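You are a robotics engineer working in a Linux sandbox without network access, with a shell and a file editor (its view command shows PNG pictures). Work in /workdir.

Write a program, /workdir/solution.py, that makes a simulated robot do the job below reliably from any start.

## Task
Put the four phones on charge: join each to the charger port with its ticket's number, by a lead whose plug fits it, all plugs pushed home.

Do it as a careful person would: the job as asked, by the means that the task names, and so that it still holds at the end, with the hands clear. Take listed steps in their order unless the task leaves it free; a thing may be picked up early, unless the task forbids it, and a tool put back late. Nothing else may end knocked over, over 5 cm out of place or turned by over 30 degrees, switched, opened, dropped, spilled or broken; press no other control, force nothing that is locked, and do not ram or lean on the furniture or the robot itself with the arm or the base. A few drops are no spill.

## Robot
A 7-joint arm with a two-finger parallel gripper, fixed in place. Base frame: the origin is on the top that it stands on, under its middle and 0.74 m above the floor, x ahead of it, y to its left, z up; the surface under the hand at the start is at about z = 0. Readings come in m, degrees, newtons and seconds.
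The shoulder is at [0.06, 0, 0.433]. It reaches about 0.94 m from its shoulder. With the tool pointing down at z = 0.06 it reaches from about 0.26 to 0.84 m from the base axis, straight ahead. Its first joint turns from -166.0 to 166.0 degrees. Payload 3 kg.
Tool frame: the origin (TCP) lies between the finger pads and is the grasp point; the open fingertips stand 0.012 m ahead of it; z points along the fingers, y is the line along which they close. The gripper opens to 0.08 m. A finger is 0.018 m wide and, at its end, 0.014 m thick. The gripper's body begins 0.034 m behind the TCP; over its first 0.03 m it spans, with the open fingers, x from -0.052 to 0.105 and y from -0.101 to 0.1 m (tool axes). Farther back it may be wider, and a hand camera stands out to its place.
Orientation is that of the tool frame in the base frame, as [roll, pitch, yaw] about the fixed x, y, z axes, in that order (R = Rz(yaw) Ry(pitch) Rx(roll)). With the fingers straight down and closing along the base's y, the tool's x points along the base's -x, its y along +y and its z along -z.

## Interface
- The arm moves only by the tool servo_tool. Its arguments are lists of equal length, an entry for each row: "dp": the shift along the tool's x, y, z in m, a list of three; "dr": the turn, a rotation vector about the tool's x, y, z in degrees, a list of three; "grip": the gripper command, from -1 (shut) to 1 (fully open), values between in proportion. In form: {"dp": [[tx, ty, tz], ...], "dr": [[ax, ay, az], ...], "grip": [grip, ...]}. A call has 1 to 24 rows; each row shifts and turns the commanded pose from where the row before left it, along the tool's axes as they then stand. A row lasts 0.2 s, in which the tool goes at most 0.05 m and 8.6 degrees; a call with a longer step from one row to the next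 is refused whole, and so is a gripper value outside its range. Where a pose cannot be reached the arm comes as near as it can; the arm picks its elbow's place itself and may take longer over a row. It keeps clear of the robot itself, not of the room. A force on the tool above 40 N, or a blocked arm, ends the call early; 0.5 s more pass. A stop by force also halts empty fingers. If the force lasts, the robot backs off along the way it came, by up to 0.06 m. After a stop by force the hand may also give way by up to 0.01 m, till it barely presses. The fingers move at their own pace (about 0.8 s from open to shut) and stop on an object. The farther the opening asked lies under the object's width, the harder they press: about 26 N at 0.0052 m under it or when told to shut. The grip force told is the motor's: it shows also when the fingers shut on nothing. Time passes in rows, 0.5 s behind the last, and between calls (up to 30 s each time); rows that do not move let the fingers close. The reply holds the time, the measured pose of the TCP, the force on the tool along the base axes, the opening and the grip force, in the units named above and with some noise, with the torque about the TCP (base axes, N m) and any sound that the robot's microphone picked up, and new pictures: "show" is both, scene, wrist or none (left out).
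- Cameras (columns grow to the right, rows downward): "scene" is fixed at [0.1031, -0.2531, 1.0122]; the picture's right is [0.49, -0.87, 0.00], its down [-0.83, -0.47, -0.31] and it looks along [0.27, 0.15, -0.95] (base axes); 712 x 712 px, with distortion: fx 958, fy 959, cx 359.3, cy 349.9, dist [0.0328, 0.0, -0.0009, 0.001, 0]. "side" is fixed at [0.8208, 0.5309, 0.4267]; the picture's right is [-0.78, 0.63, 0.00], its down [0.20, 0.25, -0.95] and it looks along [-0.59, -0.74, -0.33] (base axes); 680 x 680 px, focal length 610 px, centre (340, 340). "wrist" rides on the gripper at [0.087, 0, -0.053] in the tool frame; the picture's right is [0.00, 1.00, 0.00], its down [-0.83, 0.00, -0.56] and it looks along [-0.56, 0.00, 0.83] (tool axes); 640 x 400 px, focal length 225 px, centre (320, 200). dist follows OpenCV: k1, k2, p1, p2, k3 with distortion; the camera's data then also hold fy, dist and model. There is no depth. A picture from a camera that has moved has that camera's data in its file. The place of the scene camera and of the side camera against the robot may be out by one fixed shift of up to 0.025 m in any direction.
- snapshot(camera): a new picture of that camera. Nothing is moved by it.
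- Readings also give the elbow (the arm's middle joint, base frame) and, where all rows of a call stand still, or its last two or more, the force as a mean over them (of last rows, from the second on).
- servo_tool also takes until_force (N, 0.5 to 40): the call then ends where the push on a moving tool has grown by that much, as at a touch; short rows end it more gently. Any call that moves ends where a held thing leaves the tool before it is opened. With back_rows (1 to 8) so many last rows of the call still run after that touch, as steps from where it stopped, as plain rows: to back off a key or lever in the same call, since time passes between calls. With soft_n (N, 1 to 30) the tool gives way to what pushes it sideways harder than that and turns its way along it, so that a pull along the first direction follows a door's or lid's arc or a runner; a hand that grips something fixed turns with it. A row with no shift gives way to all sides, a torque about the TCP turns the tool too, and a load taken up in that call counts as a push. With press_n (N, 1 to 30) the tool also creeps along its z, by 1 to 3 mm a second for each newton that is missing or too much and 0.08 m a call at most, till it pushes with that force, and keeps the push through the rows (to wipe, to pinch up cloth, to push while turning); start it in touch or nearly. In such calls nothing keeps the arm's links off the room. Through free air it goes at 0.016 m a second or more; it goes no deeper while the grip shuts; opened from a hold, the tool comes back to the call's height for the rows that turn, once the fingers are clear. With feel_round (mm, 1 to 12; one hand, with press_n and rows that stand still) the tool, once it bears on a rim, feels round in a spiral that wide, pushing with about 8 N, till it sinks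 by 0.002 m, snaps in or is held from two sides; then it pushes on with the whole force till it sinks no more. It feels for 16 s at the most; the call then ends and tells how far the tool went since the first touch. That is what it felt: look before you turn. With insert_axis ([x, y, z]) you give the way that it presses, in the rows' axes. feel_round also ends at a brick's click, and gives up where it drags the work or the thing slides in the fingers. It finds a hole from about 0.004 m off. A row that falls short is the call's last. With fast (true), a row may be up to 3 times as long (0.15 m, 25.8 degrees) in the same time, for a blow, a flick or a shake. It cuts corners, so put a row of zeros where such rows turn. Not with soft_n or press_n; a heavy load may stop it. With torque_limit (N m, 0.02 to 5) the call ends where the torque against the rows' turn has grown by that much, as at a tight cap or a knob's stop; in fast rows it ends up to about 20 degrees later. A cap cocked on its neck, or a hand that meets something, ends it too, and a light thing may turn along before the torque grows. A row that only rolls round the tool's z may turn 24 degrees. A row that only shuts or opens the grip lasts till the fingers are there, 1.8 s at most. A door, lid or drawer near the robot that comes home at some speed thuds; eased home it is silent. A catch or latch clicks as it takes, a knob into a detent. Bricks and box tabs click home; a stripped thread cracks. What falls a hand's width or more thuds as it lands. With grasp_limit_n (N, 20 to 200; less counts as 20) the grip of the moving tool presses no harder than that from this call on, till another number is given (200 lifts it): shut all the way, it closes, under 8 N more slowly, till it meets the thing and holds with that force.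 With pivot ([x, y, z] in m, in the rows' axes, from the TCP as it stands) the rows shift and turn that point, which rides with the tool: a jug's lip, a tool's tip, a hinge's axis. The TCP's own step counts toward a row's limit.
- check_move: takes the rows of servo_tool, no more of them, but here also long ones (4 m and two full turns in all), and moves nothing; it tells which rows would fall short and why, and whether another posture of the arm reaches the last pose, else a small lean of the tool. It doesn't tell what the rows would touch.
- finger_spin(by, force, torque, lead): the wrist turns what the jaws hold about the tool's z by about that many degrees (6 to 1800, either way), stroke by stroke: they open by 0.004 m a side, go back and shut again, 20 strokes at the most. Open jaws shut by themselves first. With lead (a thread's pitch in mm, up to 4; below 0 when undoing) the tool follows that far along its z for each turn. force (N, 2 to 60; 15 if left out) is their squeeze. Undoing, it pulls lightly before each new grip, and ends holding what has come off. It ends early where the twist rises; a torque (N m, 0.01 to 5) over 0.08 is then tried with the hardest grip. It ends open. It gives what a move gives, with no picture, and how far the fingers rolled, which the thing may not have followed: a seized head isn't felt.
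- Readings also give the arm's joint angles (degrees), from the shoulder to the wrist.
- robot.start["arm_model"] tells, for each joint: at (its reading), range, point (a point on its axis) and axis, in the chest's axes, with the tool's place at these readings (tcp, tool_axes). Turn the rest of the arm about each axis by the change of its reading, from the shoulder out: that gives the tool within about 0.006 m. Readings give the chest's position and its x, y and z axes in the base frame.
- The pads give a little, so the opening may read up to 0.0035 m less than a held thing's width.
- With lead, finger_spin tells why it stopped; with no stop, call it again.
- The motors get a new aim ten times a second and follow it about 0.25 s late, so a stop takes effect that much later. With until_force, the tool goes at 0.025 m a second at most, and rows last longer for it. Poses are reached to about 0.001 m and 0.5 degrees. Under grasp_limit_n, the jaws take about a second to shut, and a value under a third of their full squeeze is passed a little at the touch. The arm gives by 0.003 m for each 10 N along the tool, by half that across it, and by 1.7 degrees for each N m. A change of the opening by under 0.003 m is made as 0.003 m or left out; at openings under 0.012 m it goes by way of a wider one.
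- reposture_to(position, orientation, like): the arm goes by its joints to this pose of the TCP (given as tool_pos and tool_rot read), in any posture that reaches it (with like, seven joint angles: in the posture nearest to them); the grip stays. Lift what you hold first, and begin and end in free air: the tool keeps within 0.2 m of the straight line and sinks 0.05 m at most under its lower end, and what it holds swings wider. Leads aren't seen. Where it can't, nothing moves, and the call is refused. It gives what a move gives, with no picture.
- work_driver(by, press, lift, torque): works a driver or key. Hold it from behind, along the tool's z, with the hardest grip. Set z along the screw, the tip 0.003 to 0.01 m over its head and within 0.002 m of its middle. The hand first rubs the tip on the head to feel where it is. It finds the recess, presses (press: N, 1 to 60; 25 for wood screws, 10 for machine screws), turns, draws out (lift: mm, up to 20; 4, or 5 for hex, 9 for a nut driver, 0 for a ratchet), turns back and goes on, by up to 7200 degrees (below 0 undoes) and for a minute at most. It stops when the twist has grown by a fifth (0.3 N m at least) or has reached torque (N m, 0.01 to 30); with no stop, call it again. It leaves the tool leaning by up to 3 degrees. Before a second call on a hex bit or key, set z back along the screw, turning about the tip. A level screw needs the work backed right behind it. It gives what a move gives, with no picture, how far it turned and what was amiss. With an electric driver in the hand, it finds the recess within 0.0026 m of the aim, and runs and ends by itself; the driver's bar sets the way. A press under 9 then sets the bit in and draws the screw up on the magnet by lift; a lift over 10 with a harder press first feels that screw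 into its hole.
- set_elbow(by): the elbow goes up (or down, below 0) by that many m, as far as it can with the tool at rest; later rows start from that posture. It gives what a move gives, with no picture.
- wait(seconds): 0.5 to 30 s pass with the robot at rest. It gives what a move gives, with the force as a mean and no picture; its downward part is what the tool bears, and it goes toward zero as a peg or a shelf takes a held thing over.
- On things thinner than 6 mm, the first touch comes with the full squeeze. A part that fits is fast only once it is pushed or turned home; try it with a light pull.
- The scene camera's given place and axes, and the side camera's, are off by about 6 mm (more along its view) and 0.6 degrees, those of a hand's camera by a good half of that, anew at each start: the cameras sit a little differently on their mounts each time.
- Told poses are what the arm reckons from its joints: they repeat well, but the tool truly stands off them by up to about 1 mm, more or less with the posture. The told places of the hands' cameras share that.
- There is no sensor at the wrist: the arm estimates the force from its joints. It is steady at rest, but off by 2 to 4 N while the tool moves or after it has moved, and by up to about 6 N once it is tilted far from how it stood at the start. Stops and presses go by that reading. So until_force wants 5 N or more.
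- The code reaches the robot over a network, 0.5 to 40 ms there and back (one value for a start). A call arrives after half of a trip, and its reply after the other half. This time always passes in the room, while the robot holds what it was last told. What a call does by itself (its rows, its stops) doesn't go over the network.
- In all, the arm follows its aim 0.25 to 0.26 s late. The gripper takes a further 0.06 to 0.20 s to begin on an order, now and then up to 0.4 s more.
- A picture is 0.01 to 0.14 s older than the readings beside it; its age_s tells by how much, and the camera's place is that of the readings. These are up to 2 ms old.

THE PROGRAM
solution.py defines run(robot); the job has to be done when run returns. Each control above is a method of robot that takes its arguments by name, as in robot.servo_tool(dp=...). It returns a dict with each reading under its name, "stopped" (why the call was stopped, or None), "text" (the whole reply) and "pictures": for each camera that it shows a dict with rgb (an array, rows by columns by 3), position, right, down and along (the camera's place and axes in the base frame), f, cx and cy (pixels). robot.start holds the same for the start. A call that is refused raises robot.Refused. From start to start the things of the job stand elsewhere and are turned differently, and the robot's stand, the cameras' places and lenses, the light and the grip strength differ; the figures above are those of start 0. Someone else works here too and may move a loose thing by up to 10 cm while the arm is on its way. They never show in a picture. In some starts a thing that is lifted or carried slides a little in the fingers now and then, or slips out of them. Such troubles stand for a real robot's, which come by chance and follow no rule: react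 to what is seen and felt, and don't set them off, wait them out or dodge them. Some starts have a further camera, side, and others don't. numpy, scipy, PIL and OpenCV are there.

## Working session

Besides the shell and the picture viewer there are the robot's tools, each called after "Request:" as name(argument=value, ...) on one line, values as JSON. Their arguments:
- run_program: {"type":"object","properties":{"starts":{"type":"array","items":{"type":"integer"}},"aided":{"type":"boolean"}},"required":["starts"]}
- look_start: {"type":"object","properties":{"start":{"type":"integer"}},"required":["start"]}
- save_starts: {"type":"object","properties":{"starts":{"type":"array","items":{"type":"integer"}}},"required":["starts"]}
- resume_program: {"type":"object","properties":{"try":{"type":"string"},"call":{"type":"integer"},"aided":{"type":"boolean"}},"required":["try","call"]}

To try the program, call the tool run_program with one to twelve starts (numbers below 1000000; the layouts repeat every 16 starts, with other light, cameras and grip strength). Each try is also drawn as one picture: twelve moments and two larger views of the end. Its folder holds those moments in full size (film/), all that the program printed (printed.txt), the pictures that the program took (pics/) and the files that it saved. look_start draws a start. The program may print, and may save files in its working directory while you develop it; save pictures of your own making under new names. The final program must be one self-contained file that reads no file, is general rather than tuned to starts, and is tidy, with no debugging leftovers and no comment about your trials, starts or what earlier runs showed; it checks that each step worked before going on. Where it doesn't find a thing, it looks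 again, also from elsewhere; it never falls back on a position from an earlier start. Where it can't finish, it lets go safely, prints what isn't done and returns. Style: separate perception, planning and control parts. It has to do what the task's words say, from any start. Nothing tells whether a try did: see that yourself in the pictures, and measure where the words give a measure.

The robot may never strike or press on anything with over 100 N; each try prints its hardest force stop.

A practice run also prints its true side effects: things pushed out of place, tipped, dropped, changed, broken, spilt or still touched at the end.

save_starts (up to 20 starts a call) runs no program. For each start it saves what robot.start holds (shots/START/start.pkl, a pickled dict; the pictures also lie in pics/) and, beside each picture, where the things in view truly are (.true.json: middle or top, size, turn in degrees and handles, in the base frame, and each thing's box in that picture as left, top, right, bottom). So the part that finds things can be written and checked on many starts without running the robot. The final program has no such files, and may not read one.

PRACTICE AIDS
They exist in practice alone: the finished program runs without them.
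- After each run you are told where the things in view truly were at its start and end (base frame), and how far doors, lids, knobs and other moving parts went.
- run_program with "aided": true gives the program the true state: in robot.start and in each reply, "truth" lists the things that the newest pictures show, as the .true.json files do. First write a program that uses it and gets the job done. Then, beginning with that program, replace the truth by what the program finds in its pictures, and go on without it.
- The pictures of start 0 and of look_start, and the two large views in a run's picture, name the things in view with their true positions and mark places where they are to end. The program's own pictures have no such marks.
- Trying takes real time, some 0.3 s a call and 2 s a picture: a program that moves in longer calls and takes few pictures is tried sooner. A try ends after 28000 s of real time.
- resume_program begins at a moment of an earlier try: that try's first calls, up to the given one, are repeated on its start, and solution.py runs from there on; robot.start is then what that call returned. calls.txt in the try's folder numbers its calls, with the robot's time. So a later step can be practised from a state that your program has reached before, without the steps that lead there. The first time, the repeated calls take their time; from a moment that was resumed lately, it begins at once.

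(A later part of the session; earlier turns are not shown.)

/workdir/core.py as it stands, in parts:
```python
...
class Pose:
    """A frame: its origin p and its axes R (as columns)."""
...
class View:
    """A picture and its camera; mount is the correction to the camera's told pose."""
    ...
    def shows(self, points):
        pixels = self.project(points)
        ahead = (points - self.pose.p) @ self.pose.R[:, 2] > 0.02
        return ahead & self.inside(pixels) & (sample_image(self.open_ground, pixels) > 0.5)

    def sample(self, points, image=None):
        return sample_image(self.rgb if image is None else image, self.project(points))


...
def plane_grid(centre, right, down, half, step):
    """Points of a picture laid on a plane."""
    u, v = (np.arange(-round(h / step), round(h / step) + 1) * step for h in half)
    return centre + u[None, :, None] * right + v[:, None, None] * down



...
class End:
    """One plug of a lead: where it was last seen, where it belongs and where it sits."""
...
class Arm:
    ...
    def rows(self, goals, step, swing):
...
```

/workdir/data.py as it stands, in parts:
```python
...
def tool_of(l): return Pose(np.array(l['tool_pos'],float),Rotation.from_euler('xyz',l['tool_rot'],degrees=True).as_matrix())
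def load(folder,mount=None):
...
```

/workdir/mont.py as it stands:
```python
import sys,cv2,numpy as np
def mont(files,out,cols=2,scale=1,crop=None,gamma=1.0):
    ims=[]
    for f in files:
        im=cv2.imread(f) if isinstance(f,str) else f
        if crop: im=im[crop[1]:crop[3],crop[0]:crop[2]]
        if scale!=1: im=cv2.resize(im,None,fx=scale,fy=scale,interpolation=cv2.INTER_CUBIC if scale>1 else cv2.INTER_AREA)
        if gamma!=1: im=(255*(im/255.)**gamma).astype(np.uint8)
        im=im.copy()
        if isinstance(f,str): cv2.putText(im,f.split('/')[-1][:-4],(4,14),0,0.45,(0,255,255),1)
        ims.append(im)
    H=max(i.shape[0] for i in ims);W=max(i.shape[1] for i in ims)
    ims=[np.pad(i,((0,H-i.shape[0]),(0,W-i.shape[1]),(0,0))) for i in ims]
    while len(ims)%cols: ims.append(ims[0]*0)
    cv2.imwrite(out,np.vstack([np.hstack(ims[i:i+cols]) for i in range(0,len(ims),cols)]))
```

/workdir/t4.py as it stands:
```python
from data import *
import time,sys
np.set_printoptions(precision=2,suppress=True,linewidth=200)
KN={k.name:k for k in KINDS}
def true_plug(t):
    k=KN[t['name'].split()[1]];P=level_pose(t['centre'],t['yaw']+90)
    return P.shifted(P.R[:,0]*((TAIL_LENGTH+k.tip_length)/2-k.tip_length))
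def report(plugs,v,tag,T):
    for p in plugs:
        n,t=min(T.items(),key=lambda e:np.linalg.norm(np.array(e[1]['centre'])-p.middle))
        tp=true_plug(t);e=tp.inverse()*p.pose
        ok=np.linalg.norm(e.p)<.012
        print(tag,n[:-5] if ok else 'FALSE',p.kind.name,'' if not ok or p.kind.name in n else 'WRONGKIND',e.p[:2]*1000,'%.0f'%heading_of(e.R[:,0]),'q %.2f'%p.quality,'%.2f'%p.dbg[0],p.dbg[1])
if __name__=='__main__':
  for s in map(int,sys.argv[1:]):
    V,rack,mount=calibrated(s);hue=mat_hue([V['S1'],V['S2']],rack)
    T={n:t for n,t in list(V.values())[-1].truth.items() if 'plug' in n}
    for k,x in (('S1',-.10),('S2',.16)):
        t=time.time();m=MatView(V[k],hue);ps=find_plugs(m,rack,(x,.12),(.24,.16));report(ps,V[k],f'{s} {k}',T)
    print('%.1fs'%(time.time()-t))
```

View /workdir/dbg/a.png

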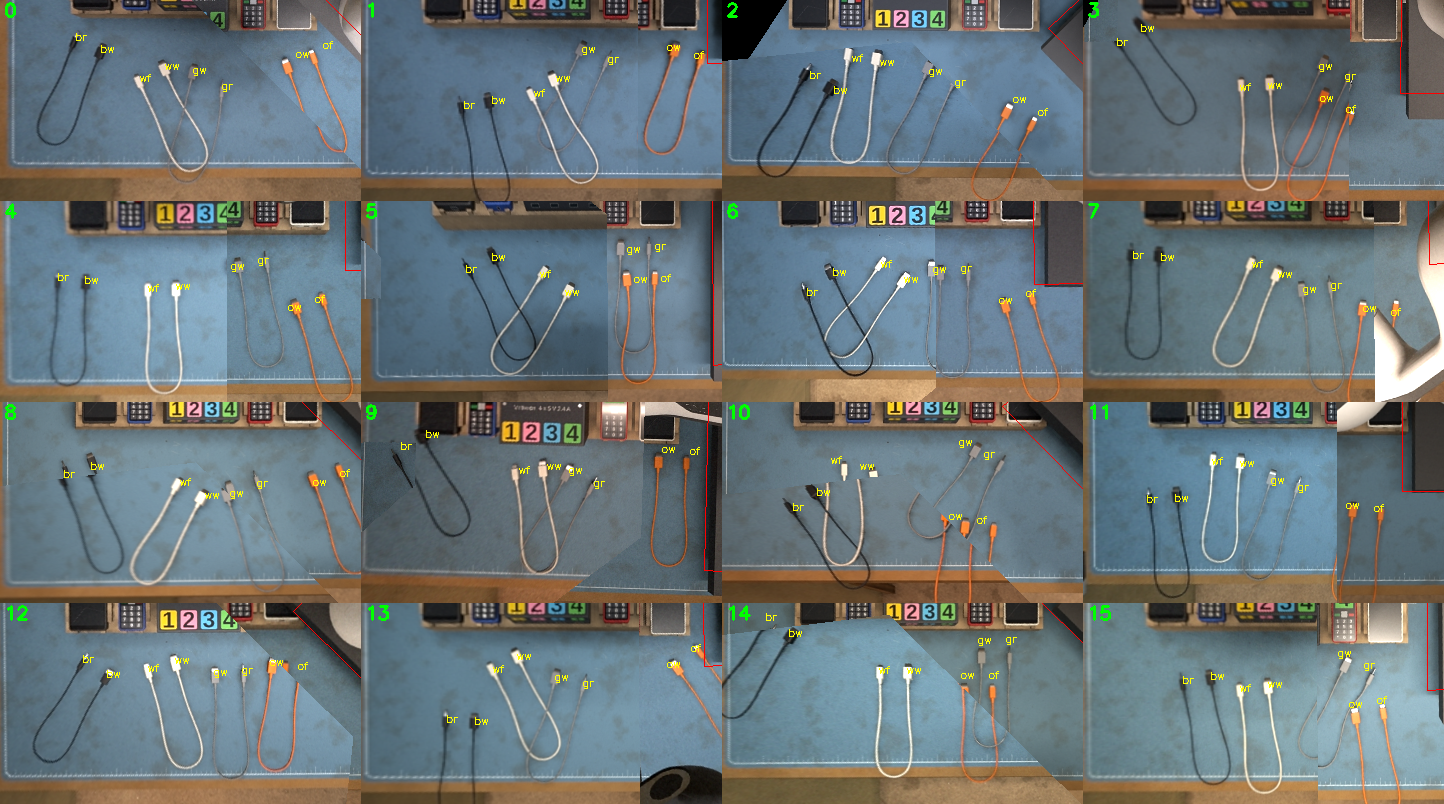

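```bash
cd /workdir && OMP_NUM_THREADS=1 python3 sm.py 014_start48 014_start61 2>&1 | cut -c1-200; for s in 50 53 56 57; do echo == $s; grep -h ">> advance\|>> tow\|>> lay_down" runs/013_start$s/log.txt | sed 's/ call.*//; s/>> //; s/,Plug.*//; s/,P\[.*//' | tr '\n' ' ' | sed 's/advance \[End/\n/g; s/\[End([a-z]*,\[[-0-9, ]*\])//g' | tr '\n' ' '; echo; done
```

```text
== 014_start48
 roll_for [phone 2] = -22.0000
29 t19 wide[11, -4]: (0.4349, -0.1479 -148,q0.98) take[8,h-148,at -16]=0.0007 in=True
53 t57 wide[14, -6]: (0.4684, -0.192 -111,q0.96) take[8,h-111,at -16]=0.0009 in=True
77 t88 wide[10, -12]: (0.266, -0.0233 -115,q0.99) take[8,h-115,at -16]=0.0010 roll -5.0 in=False LAY_DOWN
141 t177 wide[10, -12]: untwist (0.287, -0.0442 -152,q0.98) take[8,h-152,at -16]=0.0009 in=True
166 t212 flat[10, -12]: (0.2182, -0.0039 -171,q0.98) take[32,h-171,at -19]=0.0008 in=True
190 t243 flat[10, -12]: out in=True
208 t269 round[11, -4]: untwist (0.3906, -0.0811 -116,q0.93) !!FORCE(217 touch_mat) take[8,h-116,at -16]=0.0012 in=True
233 t303 flat[14, -6]: untwist (0.5163, -0.2123 -66,q0.97) take[8,h-66,at -16]=0.0009 roll -6.0 in=False LAY_DOWN
299 t402 flat[14, -6]: (0.5252, -0.2299 -107,q0.96) take[8,h-107,at -16]=0.0008 roll -13.5 in=False LAY_DOWN
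361 t488 flat[14, -6]: (0.5288, -0.2417 -105,q0.97) take[8,h-105,at -16]=0.0010 roll -5.5 in=True
386 t518 wide[7, -4]: (0.535, -0.306 -157,q0.97) take[8,h-157,at -16]=0.0008 in=True
410 t546 round[7, -4]: (0.5535, -0.3559 -115,q0.97) take[8,h-115,at -16]=0.0011 in=True review=True
== 014_start61
 roll_for [phone 2] = -22.0000
29 t20 wide[11, -4]: (0.4422, 0.2362 -104,q0.97) take[8,h-104,at -16]=0.0007 roll -3.5 in=False LAY_DOWN
101 t140 wide[11, -4]: (0.4358, 0.247 -95,q0.96) take[8,h-95,at -16]=0.0009 in=True
125 t167 wide[14, -6]: (0.5158, 0.1947 -64,q0.97) take[8,h-64,at -16]=0.0008 roll 4.0 in=True
151 t200 wide[10, -13]: (0.2161, 0.2134 -54,q0.98) take[8,h-96,at -24M]=0.0000 LAY_DOWN !!FORCE(165 touch_mat)
168 t223 wide[10, -13]: (0.2929, 0.2071 -77,q0.98) take[8,h-77,at -16]=0.0011 in=True
192 t253 flat[10, -13]: (0.1765, 0.1794 -130,q0.99) TOW take[6,h-114,along 6]=0.0006
212 t273 flat[10, -13]: untwist (0.2987, 0.1953 -104,q0.98) take[8,h-104,at -16]=0.0010 in=True
237 t307 flat[10, -13]: out in=True
255 t330 round[11, -4]: untwist (0.3741, 0.2338 -60,q0.75) take[8,h-60,at -16]=0.0001 in=True
280 t360 flat[14, -6]: (0.5659, 0.2193 -66,q0.97) take[8,h-66,at -16]=0.0008 in=True
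304 t391 wide[8, -4]: (0.6025, 0.324 -94,q0.98) take[8,h-94,at -16]=0.0008 in=True
328 t419 round[8, -4]: (0.6575, 0.3173 -41,q0.96) take[8,h-41,at -16]=0.0013 in=True review=True
== 50
 (wide,[11, -4])]  (wide,[14, -6])]  (wide,[10, -12])]  (flat,[10, -12])]  (flat,[10, -12])]  (round,[11, -4])]  (round,[11, -4])] tow ,mat  (round,[11, -4])]  (flat,[14, -6])]  (wide,[7, -5])]  (round,[7, -5])] 
== 53
 (wide,[14, -6])]  (wide,[11, -4])]  (wide,[11, -12])]  (flat,[11, -12])] tow ,mat  (flat,[11, -12])] tow ,mat  (flat,[11, -12])]  (flat,[11, -12])]  (flat,[14, -6])]  (round,[11, -4])]  (wide,[7, -5])] tow ,None,None]  (wide,[7, -5])] tow ,None,None]  (wide,[7, -5])] tow ,None,None]  (wide,[7, -5])] tow ,None,None]  (wide,[7, -5])] tow ,None,None]  (wide,[7, -5])] tow ,None,None]  (wide,[7, -5])] tow ,None,None]  (wide,[7, -5])] tow ,None,None]  (wide,[7, -5])] tow ,None,None]  (wide,[7, -5])] tow ,None,None]  (round,[7, -5])] tow ,None,None]  (round,[7, -5])] tow ,None,None]  (round,[7, -5])] tow ,None,None]  (round,[7, -5])] tow ,None,None]  (round,[7, -5])] tow ,None,None]  (round,[7, -5])] tow ,None,None]  (round,[7, -5])] tow ,None,None]  (round,[7, -5])] tow ,None,None]  (round,[7, -5])] tow ,None,None]  (round,[7, -5])] tow ,None,None] 
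== 56
 (wide,[14, -6])]  (wide,[11, -4])]  (wide,[10, -12])]  (flat,[10, -12])] tow ,mat  (flat,[10, -12])] lay_down   (flat,[10, -12])]  (flat,[10, -12])]  (flat,[14, -6])]  (round,[11, -4])]  (wide,[7, -4])] tow ,None,None]  (wide,[7, -4])] tow ,None,None]  (wide,[7, -4])] tow ,None,None]  (wide,[7, -4])] tow ,None,None]  (wide,[7, -4])] tow ,None,None]  (wide,[7, -4])] tow ,None,None]  (wide,[7, -4])] tow ,None,None]  (wide,[7, -4])] tow ,None,None]  (wide,[7, -4])] tow ,None,None]  (wide,[7, -4])] tow ,None,None]  (round,[7, -4])] tow ,None,None]  (round,[7, -4])] tow ,None,None]  (round,[7, -4])] tow ,None,None]  (round,[7, -4])] tow ,None,None]  (round,[7, -4])] tow ,None,None]  (round,[7, -4])] tow ,None,None]  (round,[7, -4])] tow ,None,None]  (round,[7, -4])] tow ,None,None]  (round,[7, -4])] tow ,None,None]  (round,[7, -4])] tow ,None,None] 
== 57
 (wide,[11, -4])]  (wide,[14, -6])]  (wide,[11, -14])] tow ,mat  (wide,[11, -14])] tow ,mat  (wide,[11, -14])] tow ,mat  (wide,[11, -14])] tow ,mat  (wide,[11, -14])] tow ,mat  (wide,[11, -14])] tow ,mat  (wide,[11, -14])] tow ,mat  (wide,[11, -14])] tow ,mat  (wide,[11, -14])] tow ,mat  (wide,[11, -14])] tow ,mat  (flat,[11, -14])] tow ,mat  (flat,[11, -14])]  (flat,[11, -14])]  (round,[11, -4])] tow ,mat  (round,[11, -4])]  (flat,[14, -6])]  (wide,[6, -4])]  (round,[6, -4])] 
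```

```bash
cd /workdir && cat > t29.py <<'EOF'
import sys,pickle,cv2,numpy as np
from core import *
from mont import mont
from t7 import tool_of
ims=[]
for f in sys.argv[1:]:
    L=pickle.load(open(f'runs/{f}/log.pkl','rb'));last=None;st=None;vs=[]
    for c,t,l in L:
        if 'tool_pos' in l:last=l
        if c=='state':st=l
        if c=='snapshot' and t=='review': vs.append(View(l['pictures']['wrist'],tool_of(last),last['gripper_width'],st['mount']))
    rack=Pose(*st['rack'])
    g=rack(plane_grid(np.array([0.0,0.1,0.015]),-X,Y,(0.26,0.13),0.001));im=np.zeros(g.shape[:2]+(3,),np.float32)
    for v in vs[-3:]:
        ok=v.shows(g);im[ok]=v.sample(g)[ok]
    ims.append(np.ascontiguousarray(im[...,::-1].astype(np.uint8)))
mont(ims,'dbg/a.png',cols=2)
EOF
python3 - <<'EOF'
import cv2,sys
sys.path.insert(0,'/workdir')
from mont import mont
ims=[cv2.imread(f'/workdir/runs/{f}/film.png')[600:,640:] for f in ('014_start48','014_start61','013_start50','013_start53','013_start56','012_start46')]
mont([cv2.resize(i,None,fx=.75,fy=.75,interpolation=cv2.INTER_AREA) for i in ims],'/workdir/dbg/a.png',cols=3)
EOF
```

```text
(no output)
```

View /workdir/dbg/a.png

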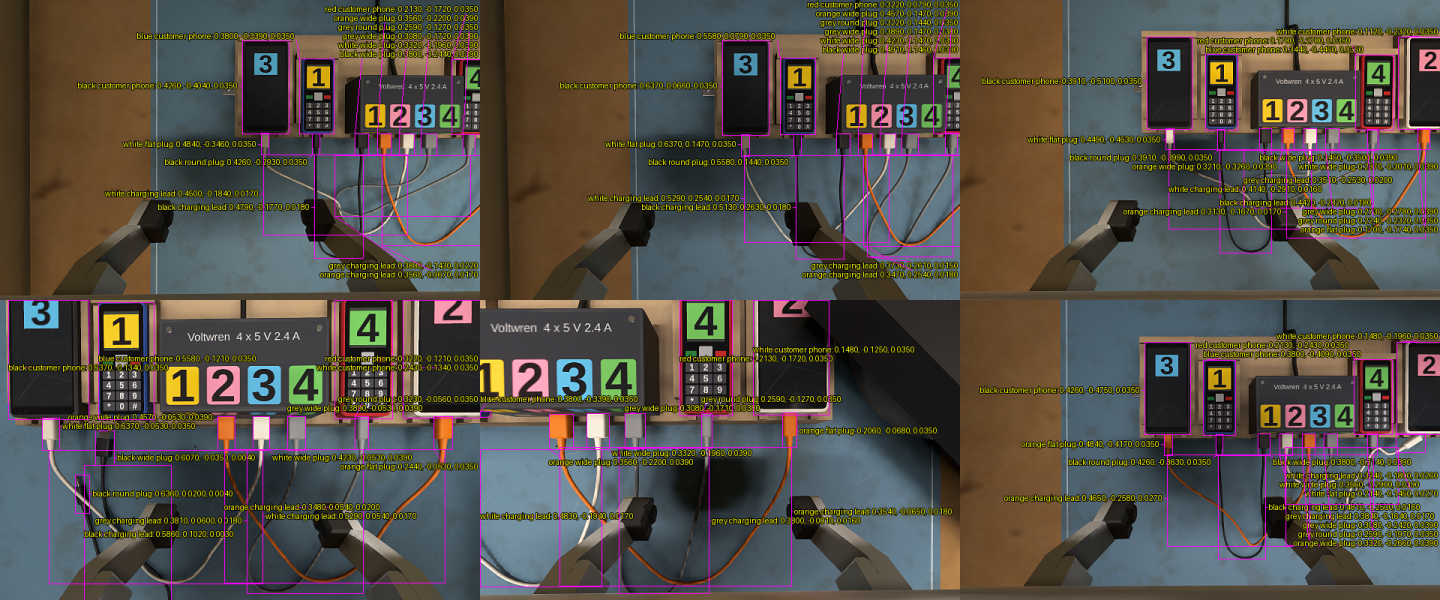

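```bash
cd /workdir && cat > t30.py <<'EOF'
import pickle,glob,numpy as np,re
for f in sorted(glob.glob('runs/01[0-4]_*')):
    L=pickle.load(open(f+'/log.pkl','rb'));pos={};t=0;out=[];first=None
    tow=None
    for c,tag,l in L:
        if 'time' in l:t=l['time']
        if 'tool_pos' in l: tp=np.array(l['tool_pos']);w=l['gripper_width']
        if tag=='take' and 'tool_pos' in l and first is None: first=t
        for x in l.get('truth') or []:
            n=x['name'];p=np.array(x['centre'])
            if n in pos and np.linalg.norm(p-pos[n][0])>0.012 and (('plug' not in n and 'lead' not in n) or first is None): out.append((n,pos[n][1],t,np.round(p-pos[n][0],3).tolist()))
            pos[n]=(p,t)
    print(f[5:],out)
print(sorted(pos))
EOF
python3 t30.py 2>&1 | cut -c1-300
```

```text
010_start16 []
010_start19 []
010_start20 []
Traceback (most recent call last):
  File "/workdir/t30.py", line 3, in <module>
    L=pickle.load(open(f+'/log.pkl','rb'));pos={};t=0;out=[];first=None
                  ~~~~^^^^^^^^^^^^^^^^^^^
FileNotFoundError: [Errno 2] No such file or directory: 'runs/011_start19/log.pkl'
```

```bash
cd /workdir && cat > t31.py <<'EOF'
import glob,re,numpy as np
for f in sorted(glob.glob('runs/01[2-4]_*')):
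    T=open(f+'/log.txt').read().split('\n')
    for i,l in enumerate(T):
        m=re.match(r'>> tow \[End\((\w+),(\[.*?\])\).*Plug\(\w+,\[(.*?), (.*?), .*?\],(-?\d+)',l)
        if not m: continue
        j=next((j for j in range(i+1,len(T)) if T[j].startswith('>> advance')),len(T))
        tk=[k for k in range(i,j) if T[k].startswith('<< take') and 'None' not in T[k].split('=')[-1]]
        if not tk: continue
        k=tk[0];al=re.search(r'along (\d+)',T[k])[1]
        P=lambda s:(np.array(eval(re.search(r't [\d.]+ (\[.*?\]) (\[.*?\])',s)[1])),eval(re.search(r't [\d.]+ (\[.*?\]) (\[.*?\])',s)[2]))
        a,ra=P(T[k-1]);rows=[s for s in T[k+1:j] if ' t ' in s and ' w ' in s]
        b,rb=P(rows[-2])
        nx=next((s for s in T[j:] if s.startswith('<< find ')),'')
        if f'End({m[1]},{m[2]})' not in T[j]: continue
        n=re.search(r'Plug\(\w+,\[(.*?), (.*?), .*?\],(-?\d+)',nx)
        if not n: print(f[5:],m[1],al,'lost');continue
        p0=np.array([float(m[3]),float(m[4])]);p1=np.array([float(n[1]),float(n[2])])
        sw=(rb[2]-ra[2]+180)%360-180;c,s=np.cos(np.radians(sw)),np.sin(np.radians(sw))
        rigid=b[:2]+np.array([[c,-s],[s,c]])@(p0-a[:2])
        r=lambda v:np.round(v*1000).astype(int)
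        print(f[5:],m[1],'along',al,'arm',r(p0-a[:2]),'hand',r((b-a)[:2]),'swing %.0f'%sw,'plug',r(p1-p0),'rigid',r(rigid-p0),'head',m[5],n[3])
EOF
python3 t31.py
```

```text
012_start33 flat along 2 arm [  6 -25] hand [45 10] swing -0 plug [54  6] rigid [44 10] head -77 -59
012_start33 flat along 6 arm [-31 -35] hand [131  72] swing 3 plug [141  62] rigid [133  70] head -130 -97
012_start38 flat along 2 arm [-16 -21] hand [ 48 -11] swing 0 plug [ 49 -17] rigid [ 48 -11] head -126 -113
012_start38 flat along 6 arm [-38 -27] hand [258  15] swing 16 plug [217 -13] rigid [267   5] head -143 -106
012_start38 flat along 10 arm [-22 -63] hand [ 224 -129] swing 0 plug [198 -92] rigid [ 224 -129] head -106 -103
012_start38 flat along 2 arm [ -6 -25] hand [50 33] swing 0 plug [50 34] rigid [50 33] head -103 -87
012_start38 flat along 2 arm [  1 -25] hand [-201   78] swing 0 plug [-206   74] rigid [-201   78] head -87 -71
012_start46 flat along 2 arm [-20 -15] hand [-10  56] swing 0 plug [-9 47] rigid [-10  56] head -141 -159
013_start48 round along 44 arm [-107   13] hand [-183  -10] swing 0 plug [-29  14] rigid [-183  -10] head -115 143
013_start48 round along 10 arm [-54  37] hand [  19 -108] swing 0 plug [  22 -103] rigid [  19 -108] head 143 145
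013_start48 round along 8 arm [-47  30] hand [100 -63] swing 26 plug [131 -97] rigid [ 91 -87] head 145 -98
013_start50 round along 8 arm [-47 -31] hand [-59  -2] swing 0 plug [-60   0] rigid [-59  -2] head -143 -149
013_start51 wide along 2 arm [-10 -24] hand [ 54 -90] swing 0 plug [ 54 -21] rigid [ 54 -90] head -112 -120
013_start51 wide along 6 arm [ -3 -42] hand [103 -23] swing 0 plug [ 3 -5] rigid [103 -24] head -120 -146
013_start51 wide along 50 arm [ -58 -148] hand [-42 -29] swing 0 plug [2 0] rigid [-42 -29] head -146 -147
013_start51 wide along 34 arm [ -83 -148] hand [-29 -12] swing 0 plug [ -9 -17] rigid [-29 -12] head -147 -140
013_start51 wide along 2 arm [-20 -17] hand [  2 -48] swing 8 plug [  6 -53] rigid [  5 -50] head -140 -121
013_start51 flat along 36 arm [  61 -137] hand [ -22 -139] swing 0 plug [ 0 -5] rigid [ -22 -139] head -107 -97
013_start51 flat along 34 arm [ 92 -20] hand [233 -10] swing 0 plug [33 24] rigid [233 -10] head -97 -122
013_start51 flat along 22 arm [ 17 -86] hand [-123 -107] swing 0 plug [-30 -25] rigid [-123 -107] head -122 -50
013_start51 flat along 20 arm [ 96 -46] hand [-22  46] swing 0 plug [  5 -32] rigid [-22  46] head -50 -65
013_start51 flat along 26 arm [  87 -115] hand [220 -45] swing -0 plug [31 49] rigid [220 -45] head -65 -151
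013_start51 wide along 6 arm [ 26 -38] hand [ 22 152] swing 0 plug [ 46 138] rigid [ 22 152] head -56 -36
013_start53 flat along 20 arm [-58 -99] hand [124 -83] swing 0 plug [52 44] rigid [124 -83] head -113 -173
013_start54 flat along 4 arm [-31 -18] hand [151  23] swing 21 plug [149  26] rigid [159  13] head -150 -151
013_start54 flat along 10 arm [-45 -50] hand [-111   49] swing 0 plug [-76  30] rigid [-111   49] head -137 -125
013_start54 flat along 4 arm [-21 -30] hand [ 53 -18] swing 0 plug [ 54 -23] rigid [ 54 -18] head -125 -125
013_start54 wide 14 lost
013_start54 wide along 2 arm [ -8 -24] hand [ 47 -12] swing 0 plug [ 48 -10] rigid [ 47 -12] head -110 -90
013_start54 wide along 2 arm [  2 -26] hand [48 -3] swing 0 plug [44 -2] rigid [48 -3] head -90 -71
013_start54 wide along 2 arm [  9 -24] hand [43 16] swing -0 plug [26 33] rigid [43 16] head -71 -45
013_start54 wide along 2 arm [ 18 -18] hand [26 44] swing -4 plug [ 5 51] rigid [25 43] head -45 -24
013_start54 wide 2 lost
013_start56 flat along 10 arm [-64  17] hand [ 82 -94] swing 0 plug [ 87 -83] rigid [ 82 -94] head 168 152
013_start57 wide along 44 arm [ -41 -203] hand [ 196 -134] swing 0 plug [88 -4] rigid [ 197 -134] head -91 -179
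013_start57 flat along 20 arm [-111  -34] hand [ -5 163] swing 0 plug [ 44 121] rigid [ -5 163] head -167 -131
013_start57 round along 14 arm [-53 -68] hand [159  10] swing 0 plug [132  40] rigid [159  10] head -124 -142
013_start61 wide along 14 arm [ 49 -71] hand [213  94] swing 0 plug [147  80] rigid [213  94] head -54 -89
013_start61 wide along 4 arm [  1 -37] hand [-46 -25] swing 0 plug [-43 -25] rigid [-46 -25] head -89 -85
013_start61 flat along 12 arm [-57 -51] hand [162  15] swing 0 plug [147  19] rigid [162  15] head -136 -149
013_start61 flat 16 lost
013_start61 flat along 18 arm [-39 -90] hand [  75 -128] swing 0 plug [16  1] rigid [  75 -128] head -98 175
013_start61 flat along 6 arm [-44 -14] hand [ -1 124] swing 36 plug [ 14 103] rigid [ 16 101] head -159 -124
013_start61 flat along 2 arm [-15 -22] hand [ 21 -42] swing 0 plug [ 13 -36] rigid [ 21 -42] head -124 -131
013_start61 wide along 4 arm [ -3 -36] hand [103   1] swing 0 plug [104   0] rigid [103   1] head -94 -83
014_start51 round 12 lost
014_start51 wide along 8 arm [ 32 -47] hand [-20  62] swing -4 plug [-23  60] rigid [-23  61] head -56 -55
014_start54 flat along 30 arm [  -9 -159] hand [-11 -60] swing 0 plug [  0 -22] rigid [-11 -60] head -109 -116
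014_start54 flat along 4 arm [-18 -37] hand [101  37] swing -0 plug [92 42] rigid [101  37] head -115 -125
014_start54 flat along 14 arm [-10 -78] hand [-96   9] swing -0 plug [-28  22] rigid [-96   9] head -125 -72
014_start61 flat along 6 arm [-31 -35] hand [100  27] swing 15 plug [122  16] rigid [110  20] head -130 -104
```

```bash
cd /workdir && sed -i "s#glob.glob('runs/01\[0-4\]_\*')#glob.glob('runs/01[2-4]_*')#" t30.py && python3 t30.py 2>&1 | cut -c1-400
```

```text
012_start33 []
012_start38 []
012_start46 []
013_start48 []
013_start50 []
013_start51 []
013_start53 []
013_start54 []
013_start56 []
013_start57 []
013_start61 []
014_start48 []
014_start51 []
014_start54 []
014_start61 []
['black charging lead', 'black customer phone', 'black round plug', 'black wide plug', 'blue customer phone', 'grey charging lead', 'grey round plug', 'grey wide plug', 'orange charging lead', 'orange flat plug', 'orange wide plug', 'phone parts rest', 'red customer phone', 'smartphone chassis', 'white charging lead', 'white customer phone', 'white flat plug', 'white wide plug']
```

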